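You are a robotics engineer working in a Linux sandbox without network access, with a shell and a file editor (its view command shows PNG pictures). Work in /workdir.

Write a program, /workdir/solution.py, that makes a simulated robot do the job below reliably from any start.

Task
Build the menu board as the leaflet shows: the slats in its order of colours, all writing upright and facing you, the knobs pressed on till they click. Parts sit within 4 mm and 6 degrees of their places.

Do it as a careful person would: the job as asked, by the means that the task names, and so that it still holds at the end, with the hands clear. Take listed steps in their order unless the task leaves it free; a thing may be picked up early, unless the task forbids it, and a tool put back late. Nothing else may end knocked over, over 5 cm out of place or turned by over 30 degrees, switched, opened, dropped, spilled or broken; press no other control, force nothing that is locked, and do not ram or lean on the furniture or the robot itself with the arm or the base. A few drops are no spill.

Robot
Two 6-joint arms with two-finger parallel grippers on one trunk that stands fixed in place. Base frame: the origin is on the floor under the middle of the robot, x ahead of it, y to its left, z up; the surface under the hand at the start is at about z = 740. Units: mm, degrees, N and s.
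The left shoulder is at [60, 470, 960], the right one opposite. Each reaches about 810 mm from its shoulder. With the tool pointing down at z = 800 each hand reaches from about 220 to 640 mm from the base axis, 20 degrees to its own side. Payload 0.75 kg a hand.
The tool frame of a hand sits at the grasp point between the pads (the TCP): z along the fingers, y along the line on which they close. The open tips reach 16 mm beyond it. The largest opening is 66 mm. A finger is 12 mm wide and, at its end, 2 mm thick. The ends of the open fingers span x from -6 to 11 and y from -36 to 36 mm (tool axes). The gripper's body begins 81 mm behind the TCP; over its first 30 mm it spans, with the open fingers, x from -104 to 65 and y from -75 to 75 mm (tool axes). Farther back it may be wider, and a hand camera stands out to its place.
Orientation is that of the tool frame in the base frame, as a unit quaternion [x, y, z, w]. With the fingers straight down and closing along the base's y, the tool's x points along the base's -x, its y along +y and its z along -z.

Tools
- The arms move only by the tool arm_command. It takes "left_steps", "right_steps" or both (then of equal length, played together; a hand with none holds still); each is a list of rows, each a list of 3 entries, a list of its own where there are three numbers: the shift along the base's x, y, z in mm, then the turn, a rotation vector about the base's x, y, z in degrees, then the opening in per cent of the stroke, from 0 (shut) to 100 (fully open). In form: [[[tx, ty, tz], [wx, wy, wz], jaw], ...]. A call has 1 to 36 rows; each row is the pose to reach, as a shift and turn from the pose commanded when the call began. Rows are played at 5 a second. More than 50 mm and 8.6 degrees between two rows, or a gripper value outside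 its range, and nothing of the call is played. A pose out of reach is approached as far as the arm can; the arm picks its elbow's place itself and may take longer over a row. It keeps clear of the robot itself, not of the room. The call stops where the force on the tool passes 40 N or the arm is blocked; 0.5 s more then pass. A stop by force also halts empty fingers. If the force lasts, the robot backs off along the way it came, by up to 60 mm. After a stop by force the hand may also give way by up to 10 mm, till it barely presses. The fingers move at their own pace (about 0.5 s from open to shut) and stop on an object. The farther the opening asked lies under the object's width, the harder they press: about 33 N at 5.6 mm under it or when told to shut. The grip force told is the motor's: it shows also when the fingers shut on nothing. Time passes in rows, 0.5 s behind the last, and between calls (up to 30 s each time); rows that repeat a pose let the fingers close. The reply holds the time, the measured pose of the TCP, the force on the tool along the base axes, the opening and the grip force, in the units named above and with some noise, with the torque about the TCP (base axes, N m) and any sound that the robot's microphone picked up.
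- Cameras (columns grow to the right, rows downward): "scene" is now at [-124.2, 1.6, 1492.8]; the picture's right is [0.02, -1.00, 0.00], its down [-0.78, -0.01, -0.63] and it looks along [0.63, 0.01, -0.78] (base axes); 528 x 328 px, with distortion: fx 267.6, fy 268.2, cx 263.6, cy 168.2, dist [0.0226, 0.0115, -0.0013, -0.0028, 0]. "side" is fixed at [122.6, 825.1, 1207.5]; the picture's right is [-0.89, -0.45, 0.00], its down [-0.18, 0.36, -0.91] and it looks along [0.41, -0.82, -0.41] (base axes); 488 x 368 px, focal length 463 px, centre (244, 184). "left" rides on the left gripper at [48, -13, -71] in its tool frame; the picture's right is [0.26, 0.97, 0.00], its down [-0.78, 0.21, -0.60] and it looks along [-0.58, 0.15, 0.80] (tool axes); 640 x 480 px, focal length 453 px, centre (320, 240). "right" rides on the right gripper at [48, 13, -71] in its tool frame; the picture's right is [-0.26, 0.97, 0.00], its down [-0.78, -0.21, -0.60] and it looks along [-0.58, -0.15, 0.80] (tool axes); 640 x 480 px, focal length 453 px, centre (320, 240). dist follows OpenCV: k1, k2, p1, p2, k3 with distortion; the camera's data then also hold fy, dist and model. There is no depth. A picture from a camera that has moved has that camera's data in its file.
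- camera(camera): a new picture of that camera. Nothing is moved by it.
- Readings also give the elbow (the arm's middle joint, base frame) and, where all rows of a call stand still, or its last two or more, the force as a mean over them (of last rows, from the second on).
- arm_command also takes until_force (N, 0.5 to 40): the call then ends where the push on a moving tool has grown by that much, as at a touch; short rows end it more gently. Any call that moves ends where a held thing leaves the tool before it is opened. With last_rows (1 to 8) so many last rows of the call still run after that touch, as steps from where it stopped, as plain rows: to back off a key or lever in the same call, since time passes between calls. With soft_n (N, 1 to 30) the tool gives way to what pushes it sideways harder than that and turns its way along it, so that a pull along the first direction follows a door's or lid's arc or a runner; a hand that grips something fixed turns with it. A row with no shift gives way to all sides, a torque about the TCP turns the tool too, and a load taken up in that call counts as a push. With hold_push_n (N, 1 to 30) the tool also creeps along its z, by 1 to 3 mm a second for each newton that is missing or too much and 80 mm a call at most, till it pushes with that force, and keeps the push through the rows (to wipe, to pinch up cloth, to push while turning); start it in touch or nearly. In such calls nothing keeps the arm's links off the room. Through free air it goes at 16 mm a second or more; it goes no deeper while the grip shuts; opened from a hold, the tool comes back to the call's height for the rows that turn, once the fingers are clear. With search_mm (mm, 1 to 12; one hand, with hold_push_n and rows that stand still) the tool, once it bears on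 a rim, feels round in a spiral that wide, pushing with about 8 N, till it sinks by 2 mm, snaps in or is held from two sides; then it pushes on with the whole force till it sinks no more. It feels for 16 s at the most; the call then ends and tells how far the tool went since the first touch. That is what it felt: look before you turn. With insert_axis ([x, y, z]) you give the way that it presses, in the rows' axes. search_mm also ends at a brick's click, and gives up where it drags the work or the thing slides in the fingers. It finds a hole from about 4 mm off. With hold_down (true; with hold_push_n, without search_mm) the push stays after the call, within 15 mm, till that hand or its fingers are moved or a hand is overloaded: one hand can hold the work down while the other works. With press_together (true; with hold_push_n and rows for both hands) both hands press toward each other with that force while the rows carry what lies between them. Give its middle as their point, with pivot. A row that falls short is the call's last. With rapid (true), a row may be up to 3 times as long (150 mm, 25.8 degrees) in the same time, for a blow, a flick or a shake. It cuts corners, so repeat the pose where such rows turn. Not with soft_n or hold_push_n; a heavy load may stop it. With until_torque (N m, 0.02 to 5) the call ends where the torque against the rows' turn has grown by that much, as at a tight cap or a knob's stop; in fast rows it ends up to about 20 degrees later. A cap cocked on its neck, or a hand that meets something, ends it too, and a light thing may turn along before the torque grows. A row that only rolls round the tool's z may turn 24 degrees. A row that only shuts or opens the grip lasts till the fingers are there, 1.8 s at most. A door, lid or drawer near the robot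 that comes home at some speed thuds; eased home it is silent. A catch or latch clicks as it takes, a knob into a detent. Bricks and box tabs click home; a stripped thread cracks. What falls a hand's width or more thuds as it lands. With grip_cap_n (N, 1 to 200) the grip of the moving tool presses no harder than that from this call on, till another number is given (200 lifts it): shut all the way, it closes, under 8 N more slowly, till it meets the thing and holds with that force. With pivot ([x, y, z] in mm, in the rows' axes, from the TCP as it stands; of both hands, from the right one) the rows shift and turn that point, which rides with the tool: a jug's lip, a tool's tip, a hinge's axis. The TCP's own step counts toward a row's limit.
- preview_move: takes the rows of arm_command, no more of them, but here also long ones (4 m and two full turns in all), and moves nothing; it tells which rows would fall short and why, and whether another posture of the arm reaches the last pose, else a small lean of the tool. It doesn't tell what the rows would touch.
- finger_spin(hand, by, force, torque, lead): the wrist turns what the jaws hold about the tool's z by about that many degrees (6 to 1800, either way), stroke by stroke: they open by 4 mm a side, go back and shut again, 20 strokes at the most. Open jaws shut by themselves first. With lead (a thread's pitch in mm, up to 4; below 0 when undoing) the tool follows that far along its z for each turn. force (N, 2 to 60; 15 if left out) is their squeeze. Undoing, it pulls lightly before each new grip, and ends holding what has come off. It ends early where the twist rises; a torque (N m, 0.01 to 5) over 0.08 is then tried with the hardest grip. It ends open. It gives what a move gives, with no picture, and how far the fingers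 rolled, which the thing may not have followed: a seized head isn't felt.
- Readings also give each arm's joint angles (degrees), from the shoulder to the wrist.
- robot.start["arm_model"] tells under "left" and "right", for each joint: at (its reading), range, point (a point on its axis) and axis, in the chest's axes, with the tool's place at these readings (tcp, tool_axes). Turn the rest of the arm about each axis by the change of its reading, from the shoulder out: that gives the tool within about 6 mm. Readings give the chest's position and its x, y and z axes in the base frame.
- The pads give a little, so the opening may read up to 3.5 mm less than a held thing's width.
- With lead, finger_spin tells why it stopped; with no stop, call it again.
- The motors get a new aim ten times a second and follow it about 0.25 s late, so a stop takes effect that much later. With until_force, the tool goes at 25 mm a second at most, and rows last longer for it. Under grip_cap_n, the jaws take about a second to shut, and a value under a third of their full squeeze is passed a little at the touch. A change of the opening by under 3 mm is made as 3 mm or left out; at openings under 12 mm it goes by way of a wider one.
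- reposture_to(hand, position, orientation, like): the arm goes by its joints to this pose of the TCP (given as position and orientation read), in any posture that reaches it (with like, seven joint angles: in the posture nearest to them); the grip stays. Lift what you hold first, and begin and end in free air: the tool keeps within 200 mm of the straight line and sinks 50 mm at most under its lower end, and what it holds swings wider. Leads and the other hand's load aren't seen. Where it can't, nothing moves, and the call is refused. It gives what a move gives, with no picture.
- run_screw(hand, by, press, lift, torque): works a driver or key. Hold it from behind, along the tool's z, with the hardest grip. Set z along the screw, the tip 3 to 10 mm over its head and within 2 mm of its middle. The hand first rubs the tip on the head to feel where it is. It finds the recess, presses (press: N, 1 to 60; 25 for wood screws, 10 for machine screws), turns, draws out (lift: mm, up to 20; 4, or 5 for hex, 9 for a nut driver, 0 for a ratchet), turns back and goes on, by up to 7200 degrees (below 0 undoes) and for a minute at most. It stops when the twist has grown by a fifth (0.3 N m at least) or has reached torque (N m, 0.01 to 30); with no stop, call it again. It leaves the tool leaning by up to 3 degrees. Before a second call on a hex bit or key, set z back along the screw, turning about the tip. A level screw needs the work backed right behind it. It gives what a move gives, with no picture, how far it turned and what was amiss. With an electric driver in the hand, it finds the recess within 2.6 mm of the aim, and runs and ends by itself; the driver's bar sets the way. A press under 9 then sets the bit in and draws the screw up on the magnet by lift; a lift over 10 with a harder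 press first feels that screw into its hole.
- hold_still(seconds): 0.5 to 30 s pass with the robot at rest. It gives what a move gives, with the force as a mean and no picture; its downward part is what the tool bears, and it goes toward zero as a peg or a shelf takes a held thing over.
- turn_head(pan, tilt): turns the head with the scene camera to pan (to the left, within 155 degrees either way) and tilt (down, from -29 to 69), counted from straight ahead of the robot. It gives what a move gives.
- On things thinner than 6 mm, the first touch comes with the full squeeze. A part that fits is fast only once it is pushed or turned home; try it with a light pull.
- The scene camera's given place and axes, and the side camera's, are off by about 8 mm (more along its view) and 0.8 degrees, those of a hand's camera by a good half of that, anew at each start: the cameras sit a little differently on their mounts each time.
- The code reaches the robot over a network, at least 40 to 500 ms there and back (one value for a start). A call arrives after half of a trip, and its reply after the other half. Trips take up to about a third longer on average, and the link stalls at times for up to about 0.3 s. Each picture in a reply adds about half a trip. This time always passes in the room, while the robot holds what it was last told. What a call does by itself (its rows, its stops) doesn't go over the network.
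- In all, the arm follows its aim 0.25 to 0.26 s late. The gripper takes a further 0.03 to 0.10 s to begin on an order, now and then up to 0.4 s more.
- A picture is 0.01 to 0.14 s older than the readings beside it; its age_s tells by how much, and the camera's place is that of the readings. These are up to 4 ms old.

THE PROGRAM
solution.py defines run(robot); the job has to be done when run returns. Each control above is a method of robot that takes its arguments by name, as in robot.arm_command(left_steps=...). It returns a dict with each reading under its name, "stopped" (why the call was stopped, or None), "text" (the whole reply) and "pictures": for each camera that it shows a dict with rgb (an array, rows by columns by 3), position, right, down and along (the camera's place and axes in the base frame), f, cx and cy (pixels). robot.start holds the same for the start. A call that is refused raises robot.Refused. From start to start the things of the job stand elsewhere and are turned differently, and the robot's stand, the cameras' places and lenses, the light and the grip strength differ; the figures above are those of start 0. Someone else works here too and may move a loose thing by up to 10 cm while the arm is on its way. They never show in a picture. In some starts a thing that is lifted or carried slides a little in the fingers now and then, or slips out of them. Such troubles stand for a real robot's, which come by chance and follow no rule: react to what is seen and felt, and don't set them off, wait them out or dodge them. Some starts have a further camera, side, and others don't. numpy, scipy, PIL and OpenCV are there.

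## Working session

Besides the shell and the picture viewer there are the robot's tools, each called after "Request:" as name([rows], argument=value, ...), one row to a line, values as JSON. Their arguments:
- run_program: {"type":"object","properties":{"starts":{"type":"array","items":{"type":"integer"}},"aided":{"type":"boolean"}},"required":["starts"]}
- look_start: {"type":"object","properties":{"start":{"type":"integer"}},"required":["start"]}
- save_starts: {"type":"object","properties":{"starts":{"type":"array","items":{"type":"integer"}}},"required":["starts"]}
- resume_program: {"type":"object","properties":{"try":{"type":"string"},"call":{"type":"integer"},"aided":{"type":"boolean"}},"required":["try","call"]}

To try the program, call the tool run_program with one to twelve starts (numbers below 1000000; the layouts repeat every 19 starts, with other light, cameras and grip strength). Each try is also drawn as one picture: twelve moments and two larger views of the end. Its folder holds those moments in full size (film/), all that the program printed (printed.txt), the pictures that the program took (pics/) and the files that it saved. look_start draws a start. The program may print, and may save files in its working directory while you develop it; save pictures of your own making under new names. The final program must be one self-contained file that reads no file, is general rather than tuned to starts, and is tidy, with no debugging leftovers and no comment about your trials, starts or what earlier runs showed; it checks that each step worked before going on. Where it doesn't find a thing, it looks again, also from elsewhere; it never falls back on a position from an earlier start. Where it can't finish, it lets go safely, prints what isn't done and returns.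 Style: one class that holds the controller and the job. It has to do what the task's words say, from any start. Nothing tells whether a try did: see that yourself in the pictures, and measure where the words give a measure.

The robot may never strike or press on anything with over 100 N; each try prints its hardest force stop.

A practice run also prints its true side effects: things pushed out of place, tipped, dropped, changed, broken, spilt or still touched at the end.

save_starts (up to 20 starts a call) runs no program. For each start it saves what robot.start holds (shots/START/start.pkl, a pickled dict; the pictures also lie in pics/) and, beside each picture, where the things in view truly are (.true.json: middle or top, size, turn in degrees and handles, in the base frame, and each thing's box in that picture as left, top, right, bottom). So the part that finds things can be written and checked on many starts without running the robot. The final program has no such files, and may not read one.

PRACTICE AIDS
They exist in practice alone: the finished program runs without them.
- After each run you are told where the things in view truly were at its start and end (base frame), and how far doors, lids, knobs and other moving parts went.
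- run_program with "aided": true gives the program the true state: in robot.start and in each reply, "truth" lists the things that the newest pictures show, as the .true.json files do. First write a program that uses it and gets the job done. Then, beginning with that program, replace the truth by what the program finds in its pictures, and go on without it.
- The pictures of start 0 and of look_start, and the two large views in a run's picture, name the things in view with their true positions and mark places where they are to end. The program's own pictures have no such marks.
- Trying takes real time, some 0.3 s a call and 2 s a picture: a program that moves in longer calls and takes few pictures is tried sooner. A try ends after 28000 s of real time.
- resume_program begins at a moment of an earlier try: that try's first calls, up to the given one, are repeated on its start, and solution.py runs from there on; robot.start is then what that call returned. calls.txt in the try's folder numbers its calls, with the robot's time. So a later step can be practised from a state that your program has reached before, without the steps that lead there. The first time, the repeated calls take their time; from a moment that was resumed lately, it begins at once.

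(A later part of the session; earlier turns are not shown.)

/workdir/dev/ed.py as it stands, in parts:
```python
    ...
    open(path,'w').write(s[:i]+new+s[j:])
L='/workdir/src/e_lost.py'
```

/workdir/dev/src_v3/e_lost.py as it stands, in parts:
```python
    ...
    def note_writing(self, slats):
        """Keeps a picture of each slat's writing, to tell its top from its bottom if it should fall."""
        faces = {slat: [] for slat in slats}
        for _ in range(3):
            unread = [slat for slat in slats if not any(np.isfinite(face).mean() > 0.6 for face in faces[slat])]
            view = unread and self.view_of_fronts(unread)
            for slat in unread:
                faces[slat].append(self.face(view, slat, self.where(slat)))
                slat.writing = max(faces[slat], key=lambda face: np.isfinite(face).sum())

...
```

```bash
cd /workdir && cat src/d_move.py; ls runs | tail -30
```

```text
    # ------------------------------------------------------------ planning

    def other(self, hand):
        return self.left if hand is self.right else self.right

    def joints(self, hand, T):
        """The joint readings at which the tool truly is at the frames T."""
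        error, wander = self.x[hand.arm.slot], self.x[hand.tool.slot]
        q = inverse(inv(self.where(hand.base)) @ T @ inv(frame(wander[:3], rot(wander[3:]))), error[12:])
        true = q - error[:6] - error[6:12] * weight_levers(q)
        true[q[:, 2] < CROOK + 0.05, 2] = 0
        return true

    def arm_balls(self, hand, q, gap=None):
        """Balls round the gripper, the forearm and the upper arm, for joint readings (n, 6)."""
        error, base = self.x[hand.arm.slot], self.where(hand.base)
        tool, points, _ = forward(q + error[:6] + error[6:12] * weight_levers(q + error[:6]), error[12:])
        shoulder, elbow, wrist = np.moveaxis(apply(base, points[:, 1:4]), 1, 0)
        links = np.concatenate([np.linspace(shoulder, elbow, 6, axis=1), np.linspace(elbow, wrist, 9, axis=1)], 1)
        gripper = carried(base @ tool, gripper_balls(hand.gap if gap is None else gap, hand.side))
        return np.concatenate([gripper, np.pad(links, ((0, 0), (0, 0), (0, 1)), constant_values=42)], 1)

    def room_at(self, centres, things, radii=0.0):
        """How far (at most 60 mm) balls are from the nearest of the things."""
        gaps = np.full(len(centres), 60.0) + radii
        for thing in things:
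            local, corners = apply(inv(self.where(thing)), centres), corners_of(thing.solids)
            near = np.flatnonzero(np.maximum(corners[0] - local, local - corners[-1]).max(1) < gaps)
            for body in thing.solids if len(near) else ():
                outside = np.abs(local[near] - body.middle) - body.half
                gaps[near] = np.minimum(gaps[near], np.linalg.norm(np.maximum(outside, 0), axis=1) + np.minimum(outside.max(1), 0))
        return gaps - radii

    def room_round(self, thing, frames):
        """How far the thing would be from all others at each of these frames."""
        points = apply(frames, np.vstack([points_of(thing.solids), skin(thing.solids, 200)[0]]))
        return self.room_at(points.reshape(-1, 3), [other for other in self.things if other is not thing]).reshape(points.shape[:-1]).min(-1)

    def clearance(self, hand, q, gap=None, ignore=(), laden=True, alone=False):
        """The room in mm (at most 60) that is left round the arm and its load, for joint readings (n, 6)."""
        balls = self.arm_balls(hand, q, gap)
        outlying, forearm = balls[:, balls[0, :, 3] < 30, None], balls[:, None, -9:-2, :3]
        room = np.minimum(60, 5 * (np.linalg.norm(outlying[..., :3] - forearm, axis=-1) - outlying[..., 3] - 31).min((1, 2)))
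        if hand.load and laden:
            error = self.x[hand.arm.slot]
            tool = self.where(hand.base) @ forward(q + error[:6] + error[6:12] * weight_levers(q + error[:6]), error[12:])[0]
            balls = np.concatenate([carried(tool @ inv(self.where(hand.tool)) @ self.where(hand.load), thing_balls(hand.load.solids)), balls], 1)
        centres, radii = balls[:, :-15, :3], balls[0, :-15, 3]
        stand = (np.abs(centres - self.STAND.middle) - self.STAND.half).max(-1)
        blind = len(hand.visited) < 2 or any(post not in self.things for post in self.posts)  # then it keeps above the tallest part
        room = np.minimum(room, (np.minimum(stand, np.minimum(centres[..., 2] - TABLE - 210 * blind, centres[..., 1] - self.WALL)) - radii).min(1))
        room = np.minimum(room, balls[:, -15:-9, 1].min(1) - self.WALL - 80)  # the upper arm is crooked
        centres, radii = balls[..., :3].reshape(-1, 3), balls[..., 3].ravel()
        gaps = self.room_at(centres, [thing for thing in self.things if thing is not hand.load and thing not in ignore], radii)
        if not alone:
            theirs = self.arm_balls(self.other(hand), self.other(hand).q[None])[0]
            theirs, big = theirs[theirs[:, 3] > 7], radii > 7
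            gaps[big] = np.minimum(gaps[big], (cdist(centres[big], theirs[:, :3]) - theirs[:, 3]).min(1) - radii[big] - 35)
        return np.minimum(room, gaps.reshape(len(q), -1).min(1))

    STAND, WALL = box((-300, 175), (-700, 700), (0, 840), PLAIN), -635.0

    def route(self, hand, goal, margin):
        """Joint readings on a free way to `goal`. Near its ends the way may be as narrow as they are."""
        ends = np.array([hand.q, goal])
        narrow = self.clearance(hand, ends) - 2
        if narrow[1] < -2:
            raise Failed(f"the {hand.name} arm has no room where it should go")

        def free(q):
            away = cdist(q * SWEEP, ends * SWEEP)
            least = np.maximum(narrow + 0.12 * away, np.minimum(narrow + 0.4 * away, 0)).min(1)
            return (self.clearance(hand, q) >= np.minimum(least, margin)) & ((slack(q) > 0) | (away.min(1) < 60))

        def line(a, b):
            return np.linspace(a, b, int(np.linalg.norm((b - a) * SWEEP) / 16) + 2)

        if free(line(*ends)).all():
            return line(*ends)[1:]
        tools = hand.shoulder @ forward(ends)[0]
        for count in (60, 250):
            raised = [inverse(inv(hand.shoulder) @ frame(height * Z) @ tools) for height in (25, 50, 90, 150, 220)]
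            scattered = ends[0] + self.random.uniform(-0.1, 1.1, (count, 1)) * (ends[1] - ends[0]) + self.random.normal(
                (0, -0.25, 0, 0, 0, 0), np.array([0.2, 0.25, 0.3, 0.25, 0.3, 0.3]) * (count / 60) ** 0.4, (count, 6))
            nodes = np.vstack(raised + [scattered])
            nodes = np.vstack([ends, nodes[free(nodes)]])
            cost, checked = cdist(nodes * SWEEP, nodes * SWEEP) ** 1.05 + 15, {}
            while len(checked) < 2 * count:
                distance, before = dijkstra(cost, indices=0, return_predecessors=True)
                if np.isinf(distance[1]):
                    break
                way = [1]
                while way[0]:
                    way.insert(0, before[way[0]])
                for a, b in zip(way, way[1:]):
                    if (a, b) not in checked:
                        checked[a, b] = free(line(nodes[a], nodes[b])).all()
                    if not checked[a, b]:
                        cost[a, b] = cost[b, a] = 0
                        break
                else:
                    return np.vstack([line(nodes[a], nodes[b])[1:] for a, b in zip(way, way[1:])])
        raise Failed(f"the {hand.name} arm finds no free way")

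    def viewpoints(self, hand, points, distance, margin, low, facing):
        """Joint readings from which the hand's camera sees the points well, best first: unlike its last ones, and on the side `facing`."""
        n = 5000
        bearing, rise = self.random.uniform(-np.pi, np.pi, n), np.arcsin(self.random.uniform(np.sin(low * DEG), 1, n))
        R = rot(np.outer(bearing, Z)) @ rot(np.outer(np.pi / 2 + rise, Y)) @ rot(np.outer(self.random.uniform(-np.pi, np.pi, n), Z))
        far = distance * self.random.uniform(0.9, 1.4, n)
        cameras = frame(points.mean(0) - far[:, None] * (R @ (0, -0.2, 0.98)), R)
        mount = inv(self.where(hand.tool)) @ self.where(hand.camera)
        q = self.joints(hand, cameras @ inv(mount))
        q, cameras, far = (value[(slack(q) > 4 * DEG) & (q[:, 4] > 25 * DEG)] for value in (q, cameras, far))
        local = apply(inv(cameras), points)
        fingers = carried(inv(mount), gripper_balls(hand.gap, hand.side))
        shown = (np.abs(local[..., :2]) < local[..., 2:] * (0.64, 0.47)).all(-1) & ~behind_balls(0 * Z, local, fingers[fingers[:, 2] > 25] + (0, 0, 0, 1))
        shown &= np.transpose([cast(point, cameras[:, :3, 3] - point, [(self.STAND, np.eye(4))])[0] > 1 for point in points])
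        cost = 0.5 * far / distance + np.linalg.norm((q - hand.q) * SWEEP, axis=1) / 4000 + 2.5 * cameras[:, :3, 2] @ facing
        for earlier in hand.visited[-5:]:
            cost += np.exp(-np.linalg.norm(q - earlier, axis=1) ** 2 / (45 * DEG) ** 2)
        best = np.argsort(cost - 2 * shown.mean(1))[:150]
        best = best[self.clearance(hand, q[best]) > margin][:50] if len(best) else best
        placed = self.placed(self.things)
        theirs = self.arm_balls(self.other(hand), self.other(hand).q[None])[0]
        for k in best:
            eye = cameras[k, :3, 3]
            shown[k] &= (cast(eye, points - eye, placed)[0] > 1 - 25 / far[k]) & ~behind_balls(eye, points, theirs, 0 if facing.any() else 100)
        return q[sorted((k for k in best if shown[k].any()), key=lambda k: cost[k] - 2 * shown[k].mean())]

    # ------------------------------------------------------------ moving

    def take_reading(self, reply):
        self.reading = reply
        self.heard += "".join(sound for sound in ("snap", "click") if sound in reply["text"])
        for hand in self.hands:
            self.moved_to(hand, self.read_joints(hand))
            hand.gap = reply[hand.name + "_finger_gap"]

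    def send(self, hand, frames, **options):
        """Plays commanded tool frames, one to a row."""
        rows = [hand.command]
        for T in frames:
            distance, angle = apart(rows[-1], T)
            rows += list(between(rows[-1], T, np.linspace(0, 1, int(max(distance / 45, angle / (8 * DEG))) + 2)[1:]))
        for first in range(1, len(rows), 36):
            steps = [[(T - hand.command)[:3, 3].tolist(), (rotvec(T[:3, :3] @ hand.command[:3, :3].T) / DEG).tolist(), hand.jaw]
                     for T in rows[first:first + 36]]
            self.take_reading(self.robot.arm_command(**{hand.name + "_steps": steps}, **options))
            hand.command = rows[first + len(steps) - 1]
            if self.reading["stopped"] or "out of reach" in self.reading["text"]:
                hand.command = self.read_pose(hand)
                raise Failed(f"the {hand.name} arm was stopped: {self.reading['stopped'] or 'it fell short'}")

    def take_command(self, hand):
        """Draws the hand up and in a little by a move to a stated pose, so that its commanded pose is known."""
        hand.command = now = self.read_pose(hand)
        inward = (hand.shoulder - now)[:3, 3] * (1, 1, 0)
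        for share in (0, 0.04, 0.1):
            T = frame(20 * Z + share * inward) @ now
            with contextlib.suppress(self.robot.Refused):
                self.take_reading(self.robot.reposture_to(hand=hand.name, position=T[:3, 3].tolist(), like=list(self.reading[hand.name + "_joint angles"]),
                                                          orientation=Rotation.from_matrix(T[:3, :3]).as_quat().tolist()))
                hand.command = T
                return

    def drag_terms(self, q, way):
        """Each joint trails its command by an offset, by friction against its way, and by its sag."""
        return np.stack([np.ones(6), way, weight_levers(q[None])[0]], 1)

    def follow(self, hand, path, learn=True):
        """Moves through the joint readings `path`, commanding each joint ahead by what it trails."""
        commands, last, driven = [], hand.q, np.zeros(6, bool)
        for q in path:
            moving = np.abs(q - last) > 0.07 * DEG
            hand.way, last, driven = np.where(moving, np.sign(q - last), hand.way), np.where(moving, q, last), driven | moving
            commands.append(last + (self.drag_terms(q, hand.way) * hand.drag).sum(1))
        self.send(hand, hand.shoulder @ forward(np.array(commands + commands[-1:]))[0])
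        for j, terms in enumerate(self.drag_terms(hand.q, hand.way) if learn else ()):
            doubt = hand.drag_doubt[j]
            doubt += np.diag(np.square([0.05, 0.02, 0.02]))
            gain = doubt @ terms / (terms @ doubt @ terms + (0.15 if driven[j] else 0.4) ** 2)
            hand.drag[j] += gain * np.clip(last[j] - hand.q[j], -2 * DEG, 2 * DEG)
            doubt -= np.outer(gain, terms @ doubt)

    def inch(self, hand, point, shift, yaw=0.0):
        """Shifts a point that rides on the tool a little. The elbow and the wrist move the finest, and will do for a tool that points down."""
        _, points, axes = (value[0] for value in forward(hand.q[None] + self.x[hand.arm.slot][:6]))
        motion, n = np.c_[np.cross(axes, point - apply(self.where(hand.base), points)), axes[:, ::-1]], 4 if axes[5, 2] < -0.45 else 6
        change = np.r_[np.zeros(6 - n), np.linalg.solve(motion[-n:, :n].T, np.r_[shift, yaw, 0, 0][:n])]
        way = np.where(np.abs(change) > 0.04 * DEG, np.sign(change), hand.way) * (np.arange(6) >= 6 - n)
        q = inverse(inv(hand.shoulder) @ hand.command[None]) + change + (way - hand.way) * hand.drag[:, 1] * (1, 1, 0.7, 0.7, 0.7, 0.7)
        hand.way = way
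        self.send(hand, hand.shoulder @ forward(q)[0])

    def travel(self, hand, goal, margin=22):
        path = self.route(hand, goal, margin)
        self.follow(hand, path[(len(path) - 1) % 3::3])

    def glide(self, hand, T, step=12, **options):
        """Moves the tool straight to where it truly is at T."""
        now = self.where(hand.tool)
        distance, angle = apart(now, T)
        path = self.joints(hand, between(now, T, np.linspace(0, 1, int(max(distance, 200 * angle) / step) + 2)[1:]))
        if slack(path).min() < -3 * DEG:
            raise Failed(f"the {hand.name} arm can't reach")
        self.follow(hand, path, **options)

    def set_gap(self, hand, gap, **options):
        hand.jaw = float(np.clip(gap / 0.66, 0, 100))
        self.send(hand, [hand.command] * 4, **options)

051_start73
051_start76
051_start77
051_start78
051_start79
051_start81
051_start82
051_start83
051_start84
051_start85
051_start86
051_start87
052_start78
052_start82
052_start83
052_start84
052_start85
052_start87
053_start88
053_start89
053_start90
053_start91
053_start92
053_start93
053_start94
053_start95
053_start96
053_start97
053_start98
053_start99
```

```bash
cd /workdir && cat dev/pp.py; cat dev/build.py; cat dev/e13.py; cat runs/053_start93/printed.txt; sed -n 110,185p runs/053_start93/calls.txt | cut -c1-200
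```

```text
import sys,glob,os
def pics(run):
    d='/workdir/runs/'+run
    calls=[int(l.split()[0]) for l in open(d+'/calls.txt') if l.split()[-1]=='camera']
    fs=sorted((f for f in glob.glob(d+'/pics/*.png') if not os.path.basename(f).startswith('000_')),key=lambda f:int(os.path.basename(f).split('_')[0]))
    return dict(zip(calls[-len(fs):],fs))
import cv2,numpy as np
p=pics(sys.argv[1]);a,b=int(sys.argv[2]),int(sys.argv[3]);ims=[]
for c,f in p.items():
    if a<=c<=b:
        im=cv2.resize(cv2.imread(f),(533,400));cv2.putText(im,'%d %s'%(c,os.path.basename(f)),(5,18),0,.55,(0,255,255),2);ims.append(im)
ims=ims[:12];ims+=[np.zeros_like(ims[0])]*(-len(ims)%3)
cv2.imwrite(sys.argv[4],np.vstack([np.hstack(ims[i:i+3]) for i in range(0,len(ims),3)]))
import sys,glob,re
parts=sorted(glob.glob('/workdir/src/[a-y]_*.py'))
s=''.join(open(p).read() for p in parts)
if len(sys.argv)>1: s+=open('/workdir/dev/harness.py').read()+open(sys.argv[1]).read()
else:
    s=re.sub(r'(?m)^ +print\("(GUESS|FALLEN|READ|READ post|COLOURS|ORDER| +GONE| +press| +drag| +way)".*\n','',s)+open('/workdir/src/z_run.py').read()
s=s.replace('\n\n\n    # ---','\n\n    # ---')
compile(s,'solution.py','exec')
open('/workdir/solution.py','w').write(s)
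print(len(s.split('\n')),'lines')
def run(robot):
    instrument();m=MenuBoard(Spy(robot));cap(1020)
    count=[0]
    @wrap_method('attempt')
    def _(old,m,*a):
        ok=old(m,*a);count[0]+=not ok
        if count[0]>11: raise Enough()
        return ok
    try: m.build()
    except Enough: say('capped')
    n=m.robot.n;m.robot.n=0
    say('calls',n);report(m)
Trouble: the knob isn't where it should be
Trouble: the fingers missed the foot
Trouble: the fingers missed the foot
The menu board is built.
110 262.1 s camera
111 264.2 s arm_command
112 265.6 s arm_command
113 268.6 s arm_command
114 270.0 s arm_command
115 271.1 s hold_still
116 271.1 s camera
117 271.3 s camera
118 285.8 s arm_command
119 287.3 s arm_command
120 295.1 s arm_command
121 296.2 s hold_still
122 296.3 s camera
123 297.8 s arm_command
124 298.9 s hold_still
125 298.9 s camera
126 300.3 s arm_command
127 301.4 s arm_command
128 303.0 s arm_command
129 304.6 s arm_command
130 305.4 s reposture_to
131 306.2 s reposture_to
132 314.0 s arm_command
133 314.8 s arm_command
134 314.9 s camera
135 315.5 s camera
136 329.5 s arm_command
137 337.3 s arm_command
138 338.4 s hold_still
139 338.5 s camera
140 340.0 s arm_command
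141 341.0 s hold_still
142 341.1 s camera
143 342.4 s arm_command
144 343.4 s arm_command
145 344.9 s arm_command
146 350.5 s arm_command
147 351.6 s hold_still
148 351.6 s camera
149 357.4 s arm_command
150 358.4 s hold_still
151 358.5 s camera
152 364.2 s arm_command
153 365.2 s hold_still
154 365.3 s camera
155 371.0 s arm_command
156 372.1 s hold_still
157 372.1 s camera
158 377.9 s arm_command
159 378.9 s hold_still
160 379.0 s camera
161 382.3 s arm_command
162 383.4 s hold_still
163 383.4 s camera
164 384.5 s arm_command
165 385.9 s arm_command
166 387.7 s arm_command
167 388.7 s hold_still
168 388.8 s camera
169 389.0 s camera
170 396.1 s arm_command
171 399.2 s arm_command
172 400.3 s hold_still
173 400.4 s camera
174 401.7 s arm_command
175 402.8 s hold_still
176 402.8 s camera
177 404.1 s arm_command
178 405.3 s arm_command
179 406.9 s arm_command
180 408.4 s arm_command
181 409.3 s reposture_to
182 410.1 s reposture_to
183 414.5 s arm_command
184 415.7 s arm_command
185 415.8 s camera
```

```bash
cd /workdir && python3 dev/pp.py 053_start93 118 182 dev/a.png; ls runs/053_start93 runs/053_start93/pics | head -50
```

```text
runs/053_start93:
calls.txt
film
film.png
pics
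printed.txt
solution.py

runs/053_start93/pics:
000_left.json
000_left.png
000_right.json
000_right.png
000_scene.json
000_scene.png
000_side.json
000_side.png
003_left.json
003_left.png
006_right.json
006_right.png
010_scene.json
010_scene.png
014_left.json
014_left.png
018_left.json
018_left.png
022_left.json
022_left.png
025_left.json
025_left.png
030_left.json
030_left.png
034_left.json
034_left.png
039_right.json
039_right.png
043_right.json
043_right.png
047_right.json
047_right.png
051_right.json
051_right.png
055_right.json
055_right.png
059_right.json
059_right.png
063_right.json
063_right.png
068_left.json
```

View /workdir/dev/a.png

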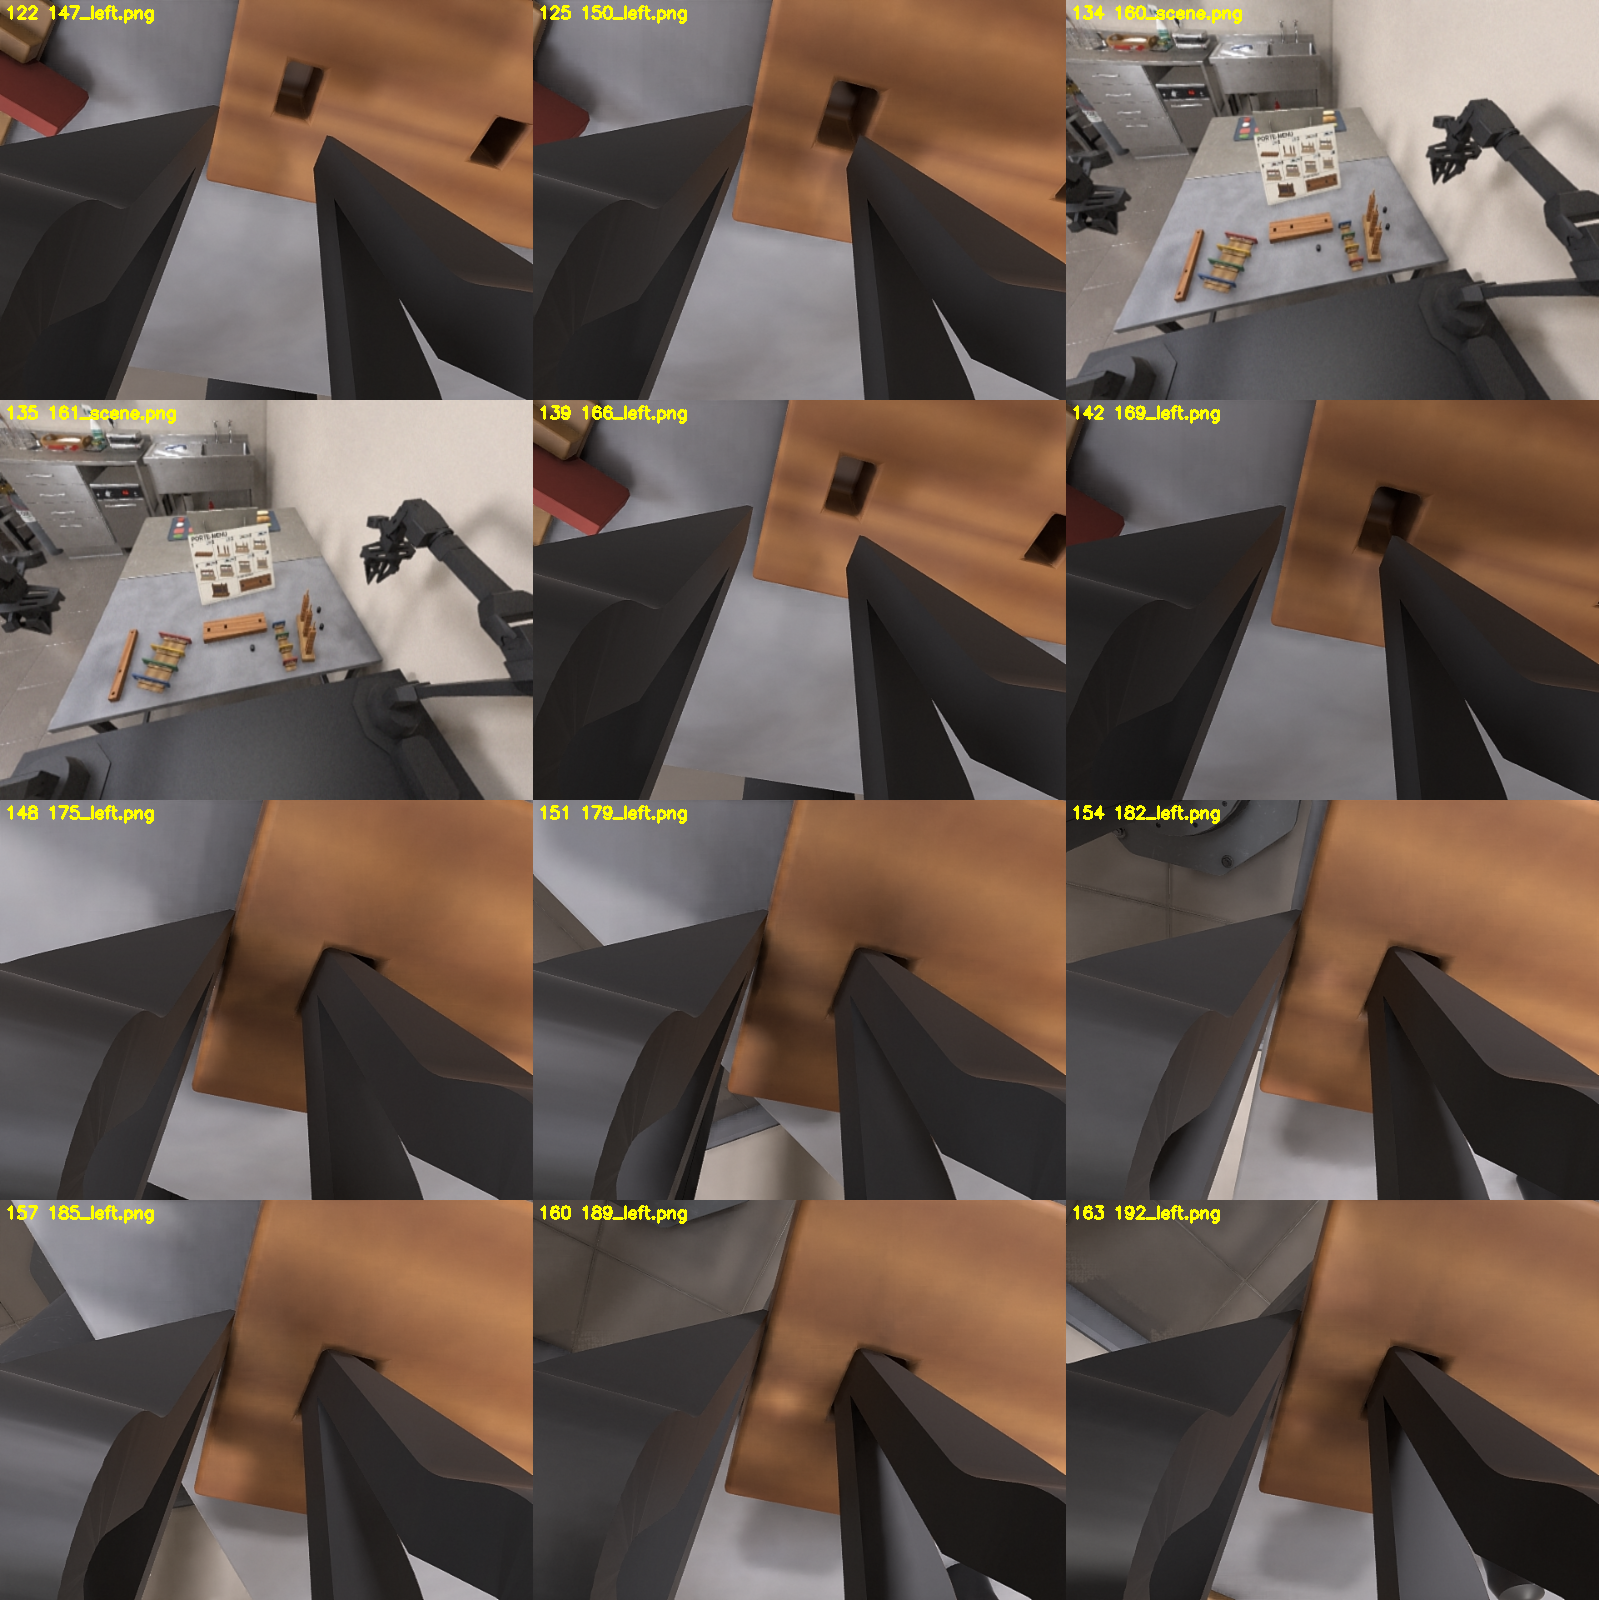

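```bash
cd /workdir && python3 - <<'E'
p='src/e_lost.py';s=open(p).read()
s=s.replace('''        faces = {slat: [] for slat in slats}
        for _ in range(3):''','''        faces = {slat: [] for slat in slats}
        for _ in range(4):''')
open(p,'w').write(s)
E
python3 dev/build.py dev/e13.py
```

```text
2286 lines
```

Request:
run_program(starts=[90,93], aided=true)

```text
start 90: the program ran to its end; ended at 1014 s after 721 calls; force stops 0; side effects: none; picture: runs/055_start90/film.png
truly, at the start (base frame, mm): menu board foot middle [442.0, -4.0, 755.0], turned -95.0 degrees; grooved post middle [274.0, -356.0, 839.0], turned -88.0 degrees; grooved post middle [354.0, -352.0, 839.0], turned -88.0 degrees; grooved post middle [434.0, -349.0, 839.0], turned -88.0 degrees; dish slat middle [377.0, 276.0, 761.0], turned -73.0 degrees; dish slat middle [263.0, 241.0, 761.0], turned -73.0 degrees; dish slat middle [435.0, 293.0, 761.0], turned -73.0 degrees; dish slat middle [320.0, 258.0, 761.0], turned -73.0 degrees; price slat middle [380.0, -242.0, 761.0], turned -82.0 degrees; price slat middle [499.0, -226.0, 761.0], turned -82.0 degrees; price slat middle [321.0, -250.0, 761.0], turned -82.0 degrees; price slat middle [440.0, -234.0, 761.0], turned -82.0 degrees; top rail middle [238.0, -58.0, 753.0], turned 80.0 degrees; post knob middle [379.0, -456.0, 753.0], turned -68.0 degrees; post knob middle [345.0, -103.0, 753.0], turned -130.0 degrees; post knob middle [289.0, -486.0, 753.0], turned -34.0 degrees
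truly, at the end (base frame, mm): menu board foot middle [439.0, -4.0, 755.0], turned -91.0 degrees; grooved post middle [442.0, 120.0, 843.0], turned 89.0 degrees; grooved post middle [438.0, -49.0, 843.0], turned 89.0 degrees; grooved post middle [436.0, -128.0, 843.0], turned -92.0 degrees; dish slat middle [440.0, 35.0, 786.0], turned -91.0 degrees; dish slat middle [439.0, 36.0, 818.0], turned -91.0 degrees; dish slat middle [440.0, 36.0, 849.0], turned -91.0 degrees; dish slat middle [439.0, 36.0, 881.0], turned -91.0 degrees; price slat middle [437.0, -88.0, 786.0], turned -91.0 degrees; price slat middle [437.0, -88.0, 818.0], turned -91.0 degrees; price slat middle [437.0, -88.0, 849.0], turned -91.0 degrees; price slat middle [437.0, -88.0, 881.0], turned -91.0 degrees; top rail middle [439.0, -4.0, 912.0], turned -91.0 degrees; post knob middle [438.0, -49.0, 938.0], turned 74.0 degrees; post knob middle [442.0, 121.0, 938.0], turned -126.0 degrees; post knob middle [436.0, -128.0, 938.0], turned 59.0 degrees
calls 720
END fitted 15 pressed [True, True, True] calls 0

start 93: the program ran to its end; ended at 1457 s after 974 calls; force stops 0; side effects: none; picture: runs/055_start93/film.png
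truly, at the start (base frame, mm): menu board foot middle [524.0, 3.0, 755.0], turned 91.0 degrees; grooved post middle [341.0, -306.0, 839.0], turned -100.0 degrees; grooved post middle [420.0, -320.0, 839.0], turned -100.0 degrees; grooved post middle [499.0, -333.0, 839.0], turned -100.0 degrees; dish slat middle [460.0, 301.0, 761.0], turned -112.0 degrees; dish slat middle [349.0, 347.0, 761.0], turned -112.0 degrees; dish slat middle [515.0, 278.0, 761.0], turned -112.0 degrees; dish slat middle [404.0, 324.0, 761.0], turned -112.0 degrees; price slat middle [379.0, -216.0, 761.0], turned -87.0 degrees; price slat middle [499.0, -210.0, 761.0], turned -87.0 degrees; price slat middle [319.0, -218.0, 761.0], turned -87.0 degrees; price slat middle [439.0, -213.0, 761.0], turned -87.0 degrees; top rail middle [317.0, 28.0, 753.0], turned 91.0 degrees; post knob middle [553.0, -443.0, 753.0], turned -2.0 degrees; post knob middle [413.0, -3.0, 753.0], turned 51.0 degrees; post knob middle [412.0, -67.0, 753.0], turned 46.0 degrees
truly, at the end (base frame, mm): menu board foot middle [382.0, 7.0, 755.0], turned -91.0 degrees; grooved post middle [380.0, -117.0, 843.0], turned 88.0 degrees; grooved post middle [381.0, -38.0, 843.0], turned 89.0 degrees; grooved post middle [384.0, 131.0, 843.0], turned -91.0 degrees; dish slat middle [382.0, 46.0, 786.0], turned -91.0 degrees; dish slat middle [382.0, 46.0, 818.0], turned -91.0 degrees; dish slat middle [383.0, 46.0, 849.0], turned -91.0 degrees; dish slat middle [383.0, 46.0, 881.0], turned -91.0 degrees; price slat middle [380.0, -78.0, 786.0], turned -91.0 degrees; price slat middle [380.0, -77.0, 818.0], turned -91.0 degrees; price slat middle [381.0, -78.0, 849.0], turned -91.0 degrees; price slat middle [381.0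, -78.0, 881.0], turned -91.0 degrees; top rail middle [382.0, 7.0, 912.0], turned -91.0 degrees; post knob middle [384.0, 131.0, 938.0], turned -43.0 degrees; post knob middle [381.0, -38.0, 938.0], turned 55.0 degrees; post knob middle [380.0, -117.0, 938.0], turned 53.0 degrees
@116 the fingers missed the foot
@217 the fingers missed the foot
@233 the fingers missed the foot
calls 973
END fitted 15 pressed [True, True, True] calls 0
```

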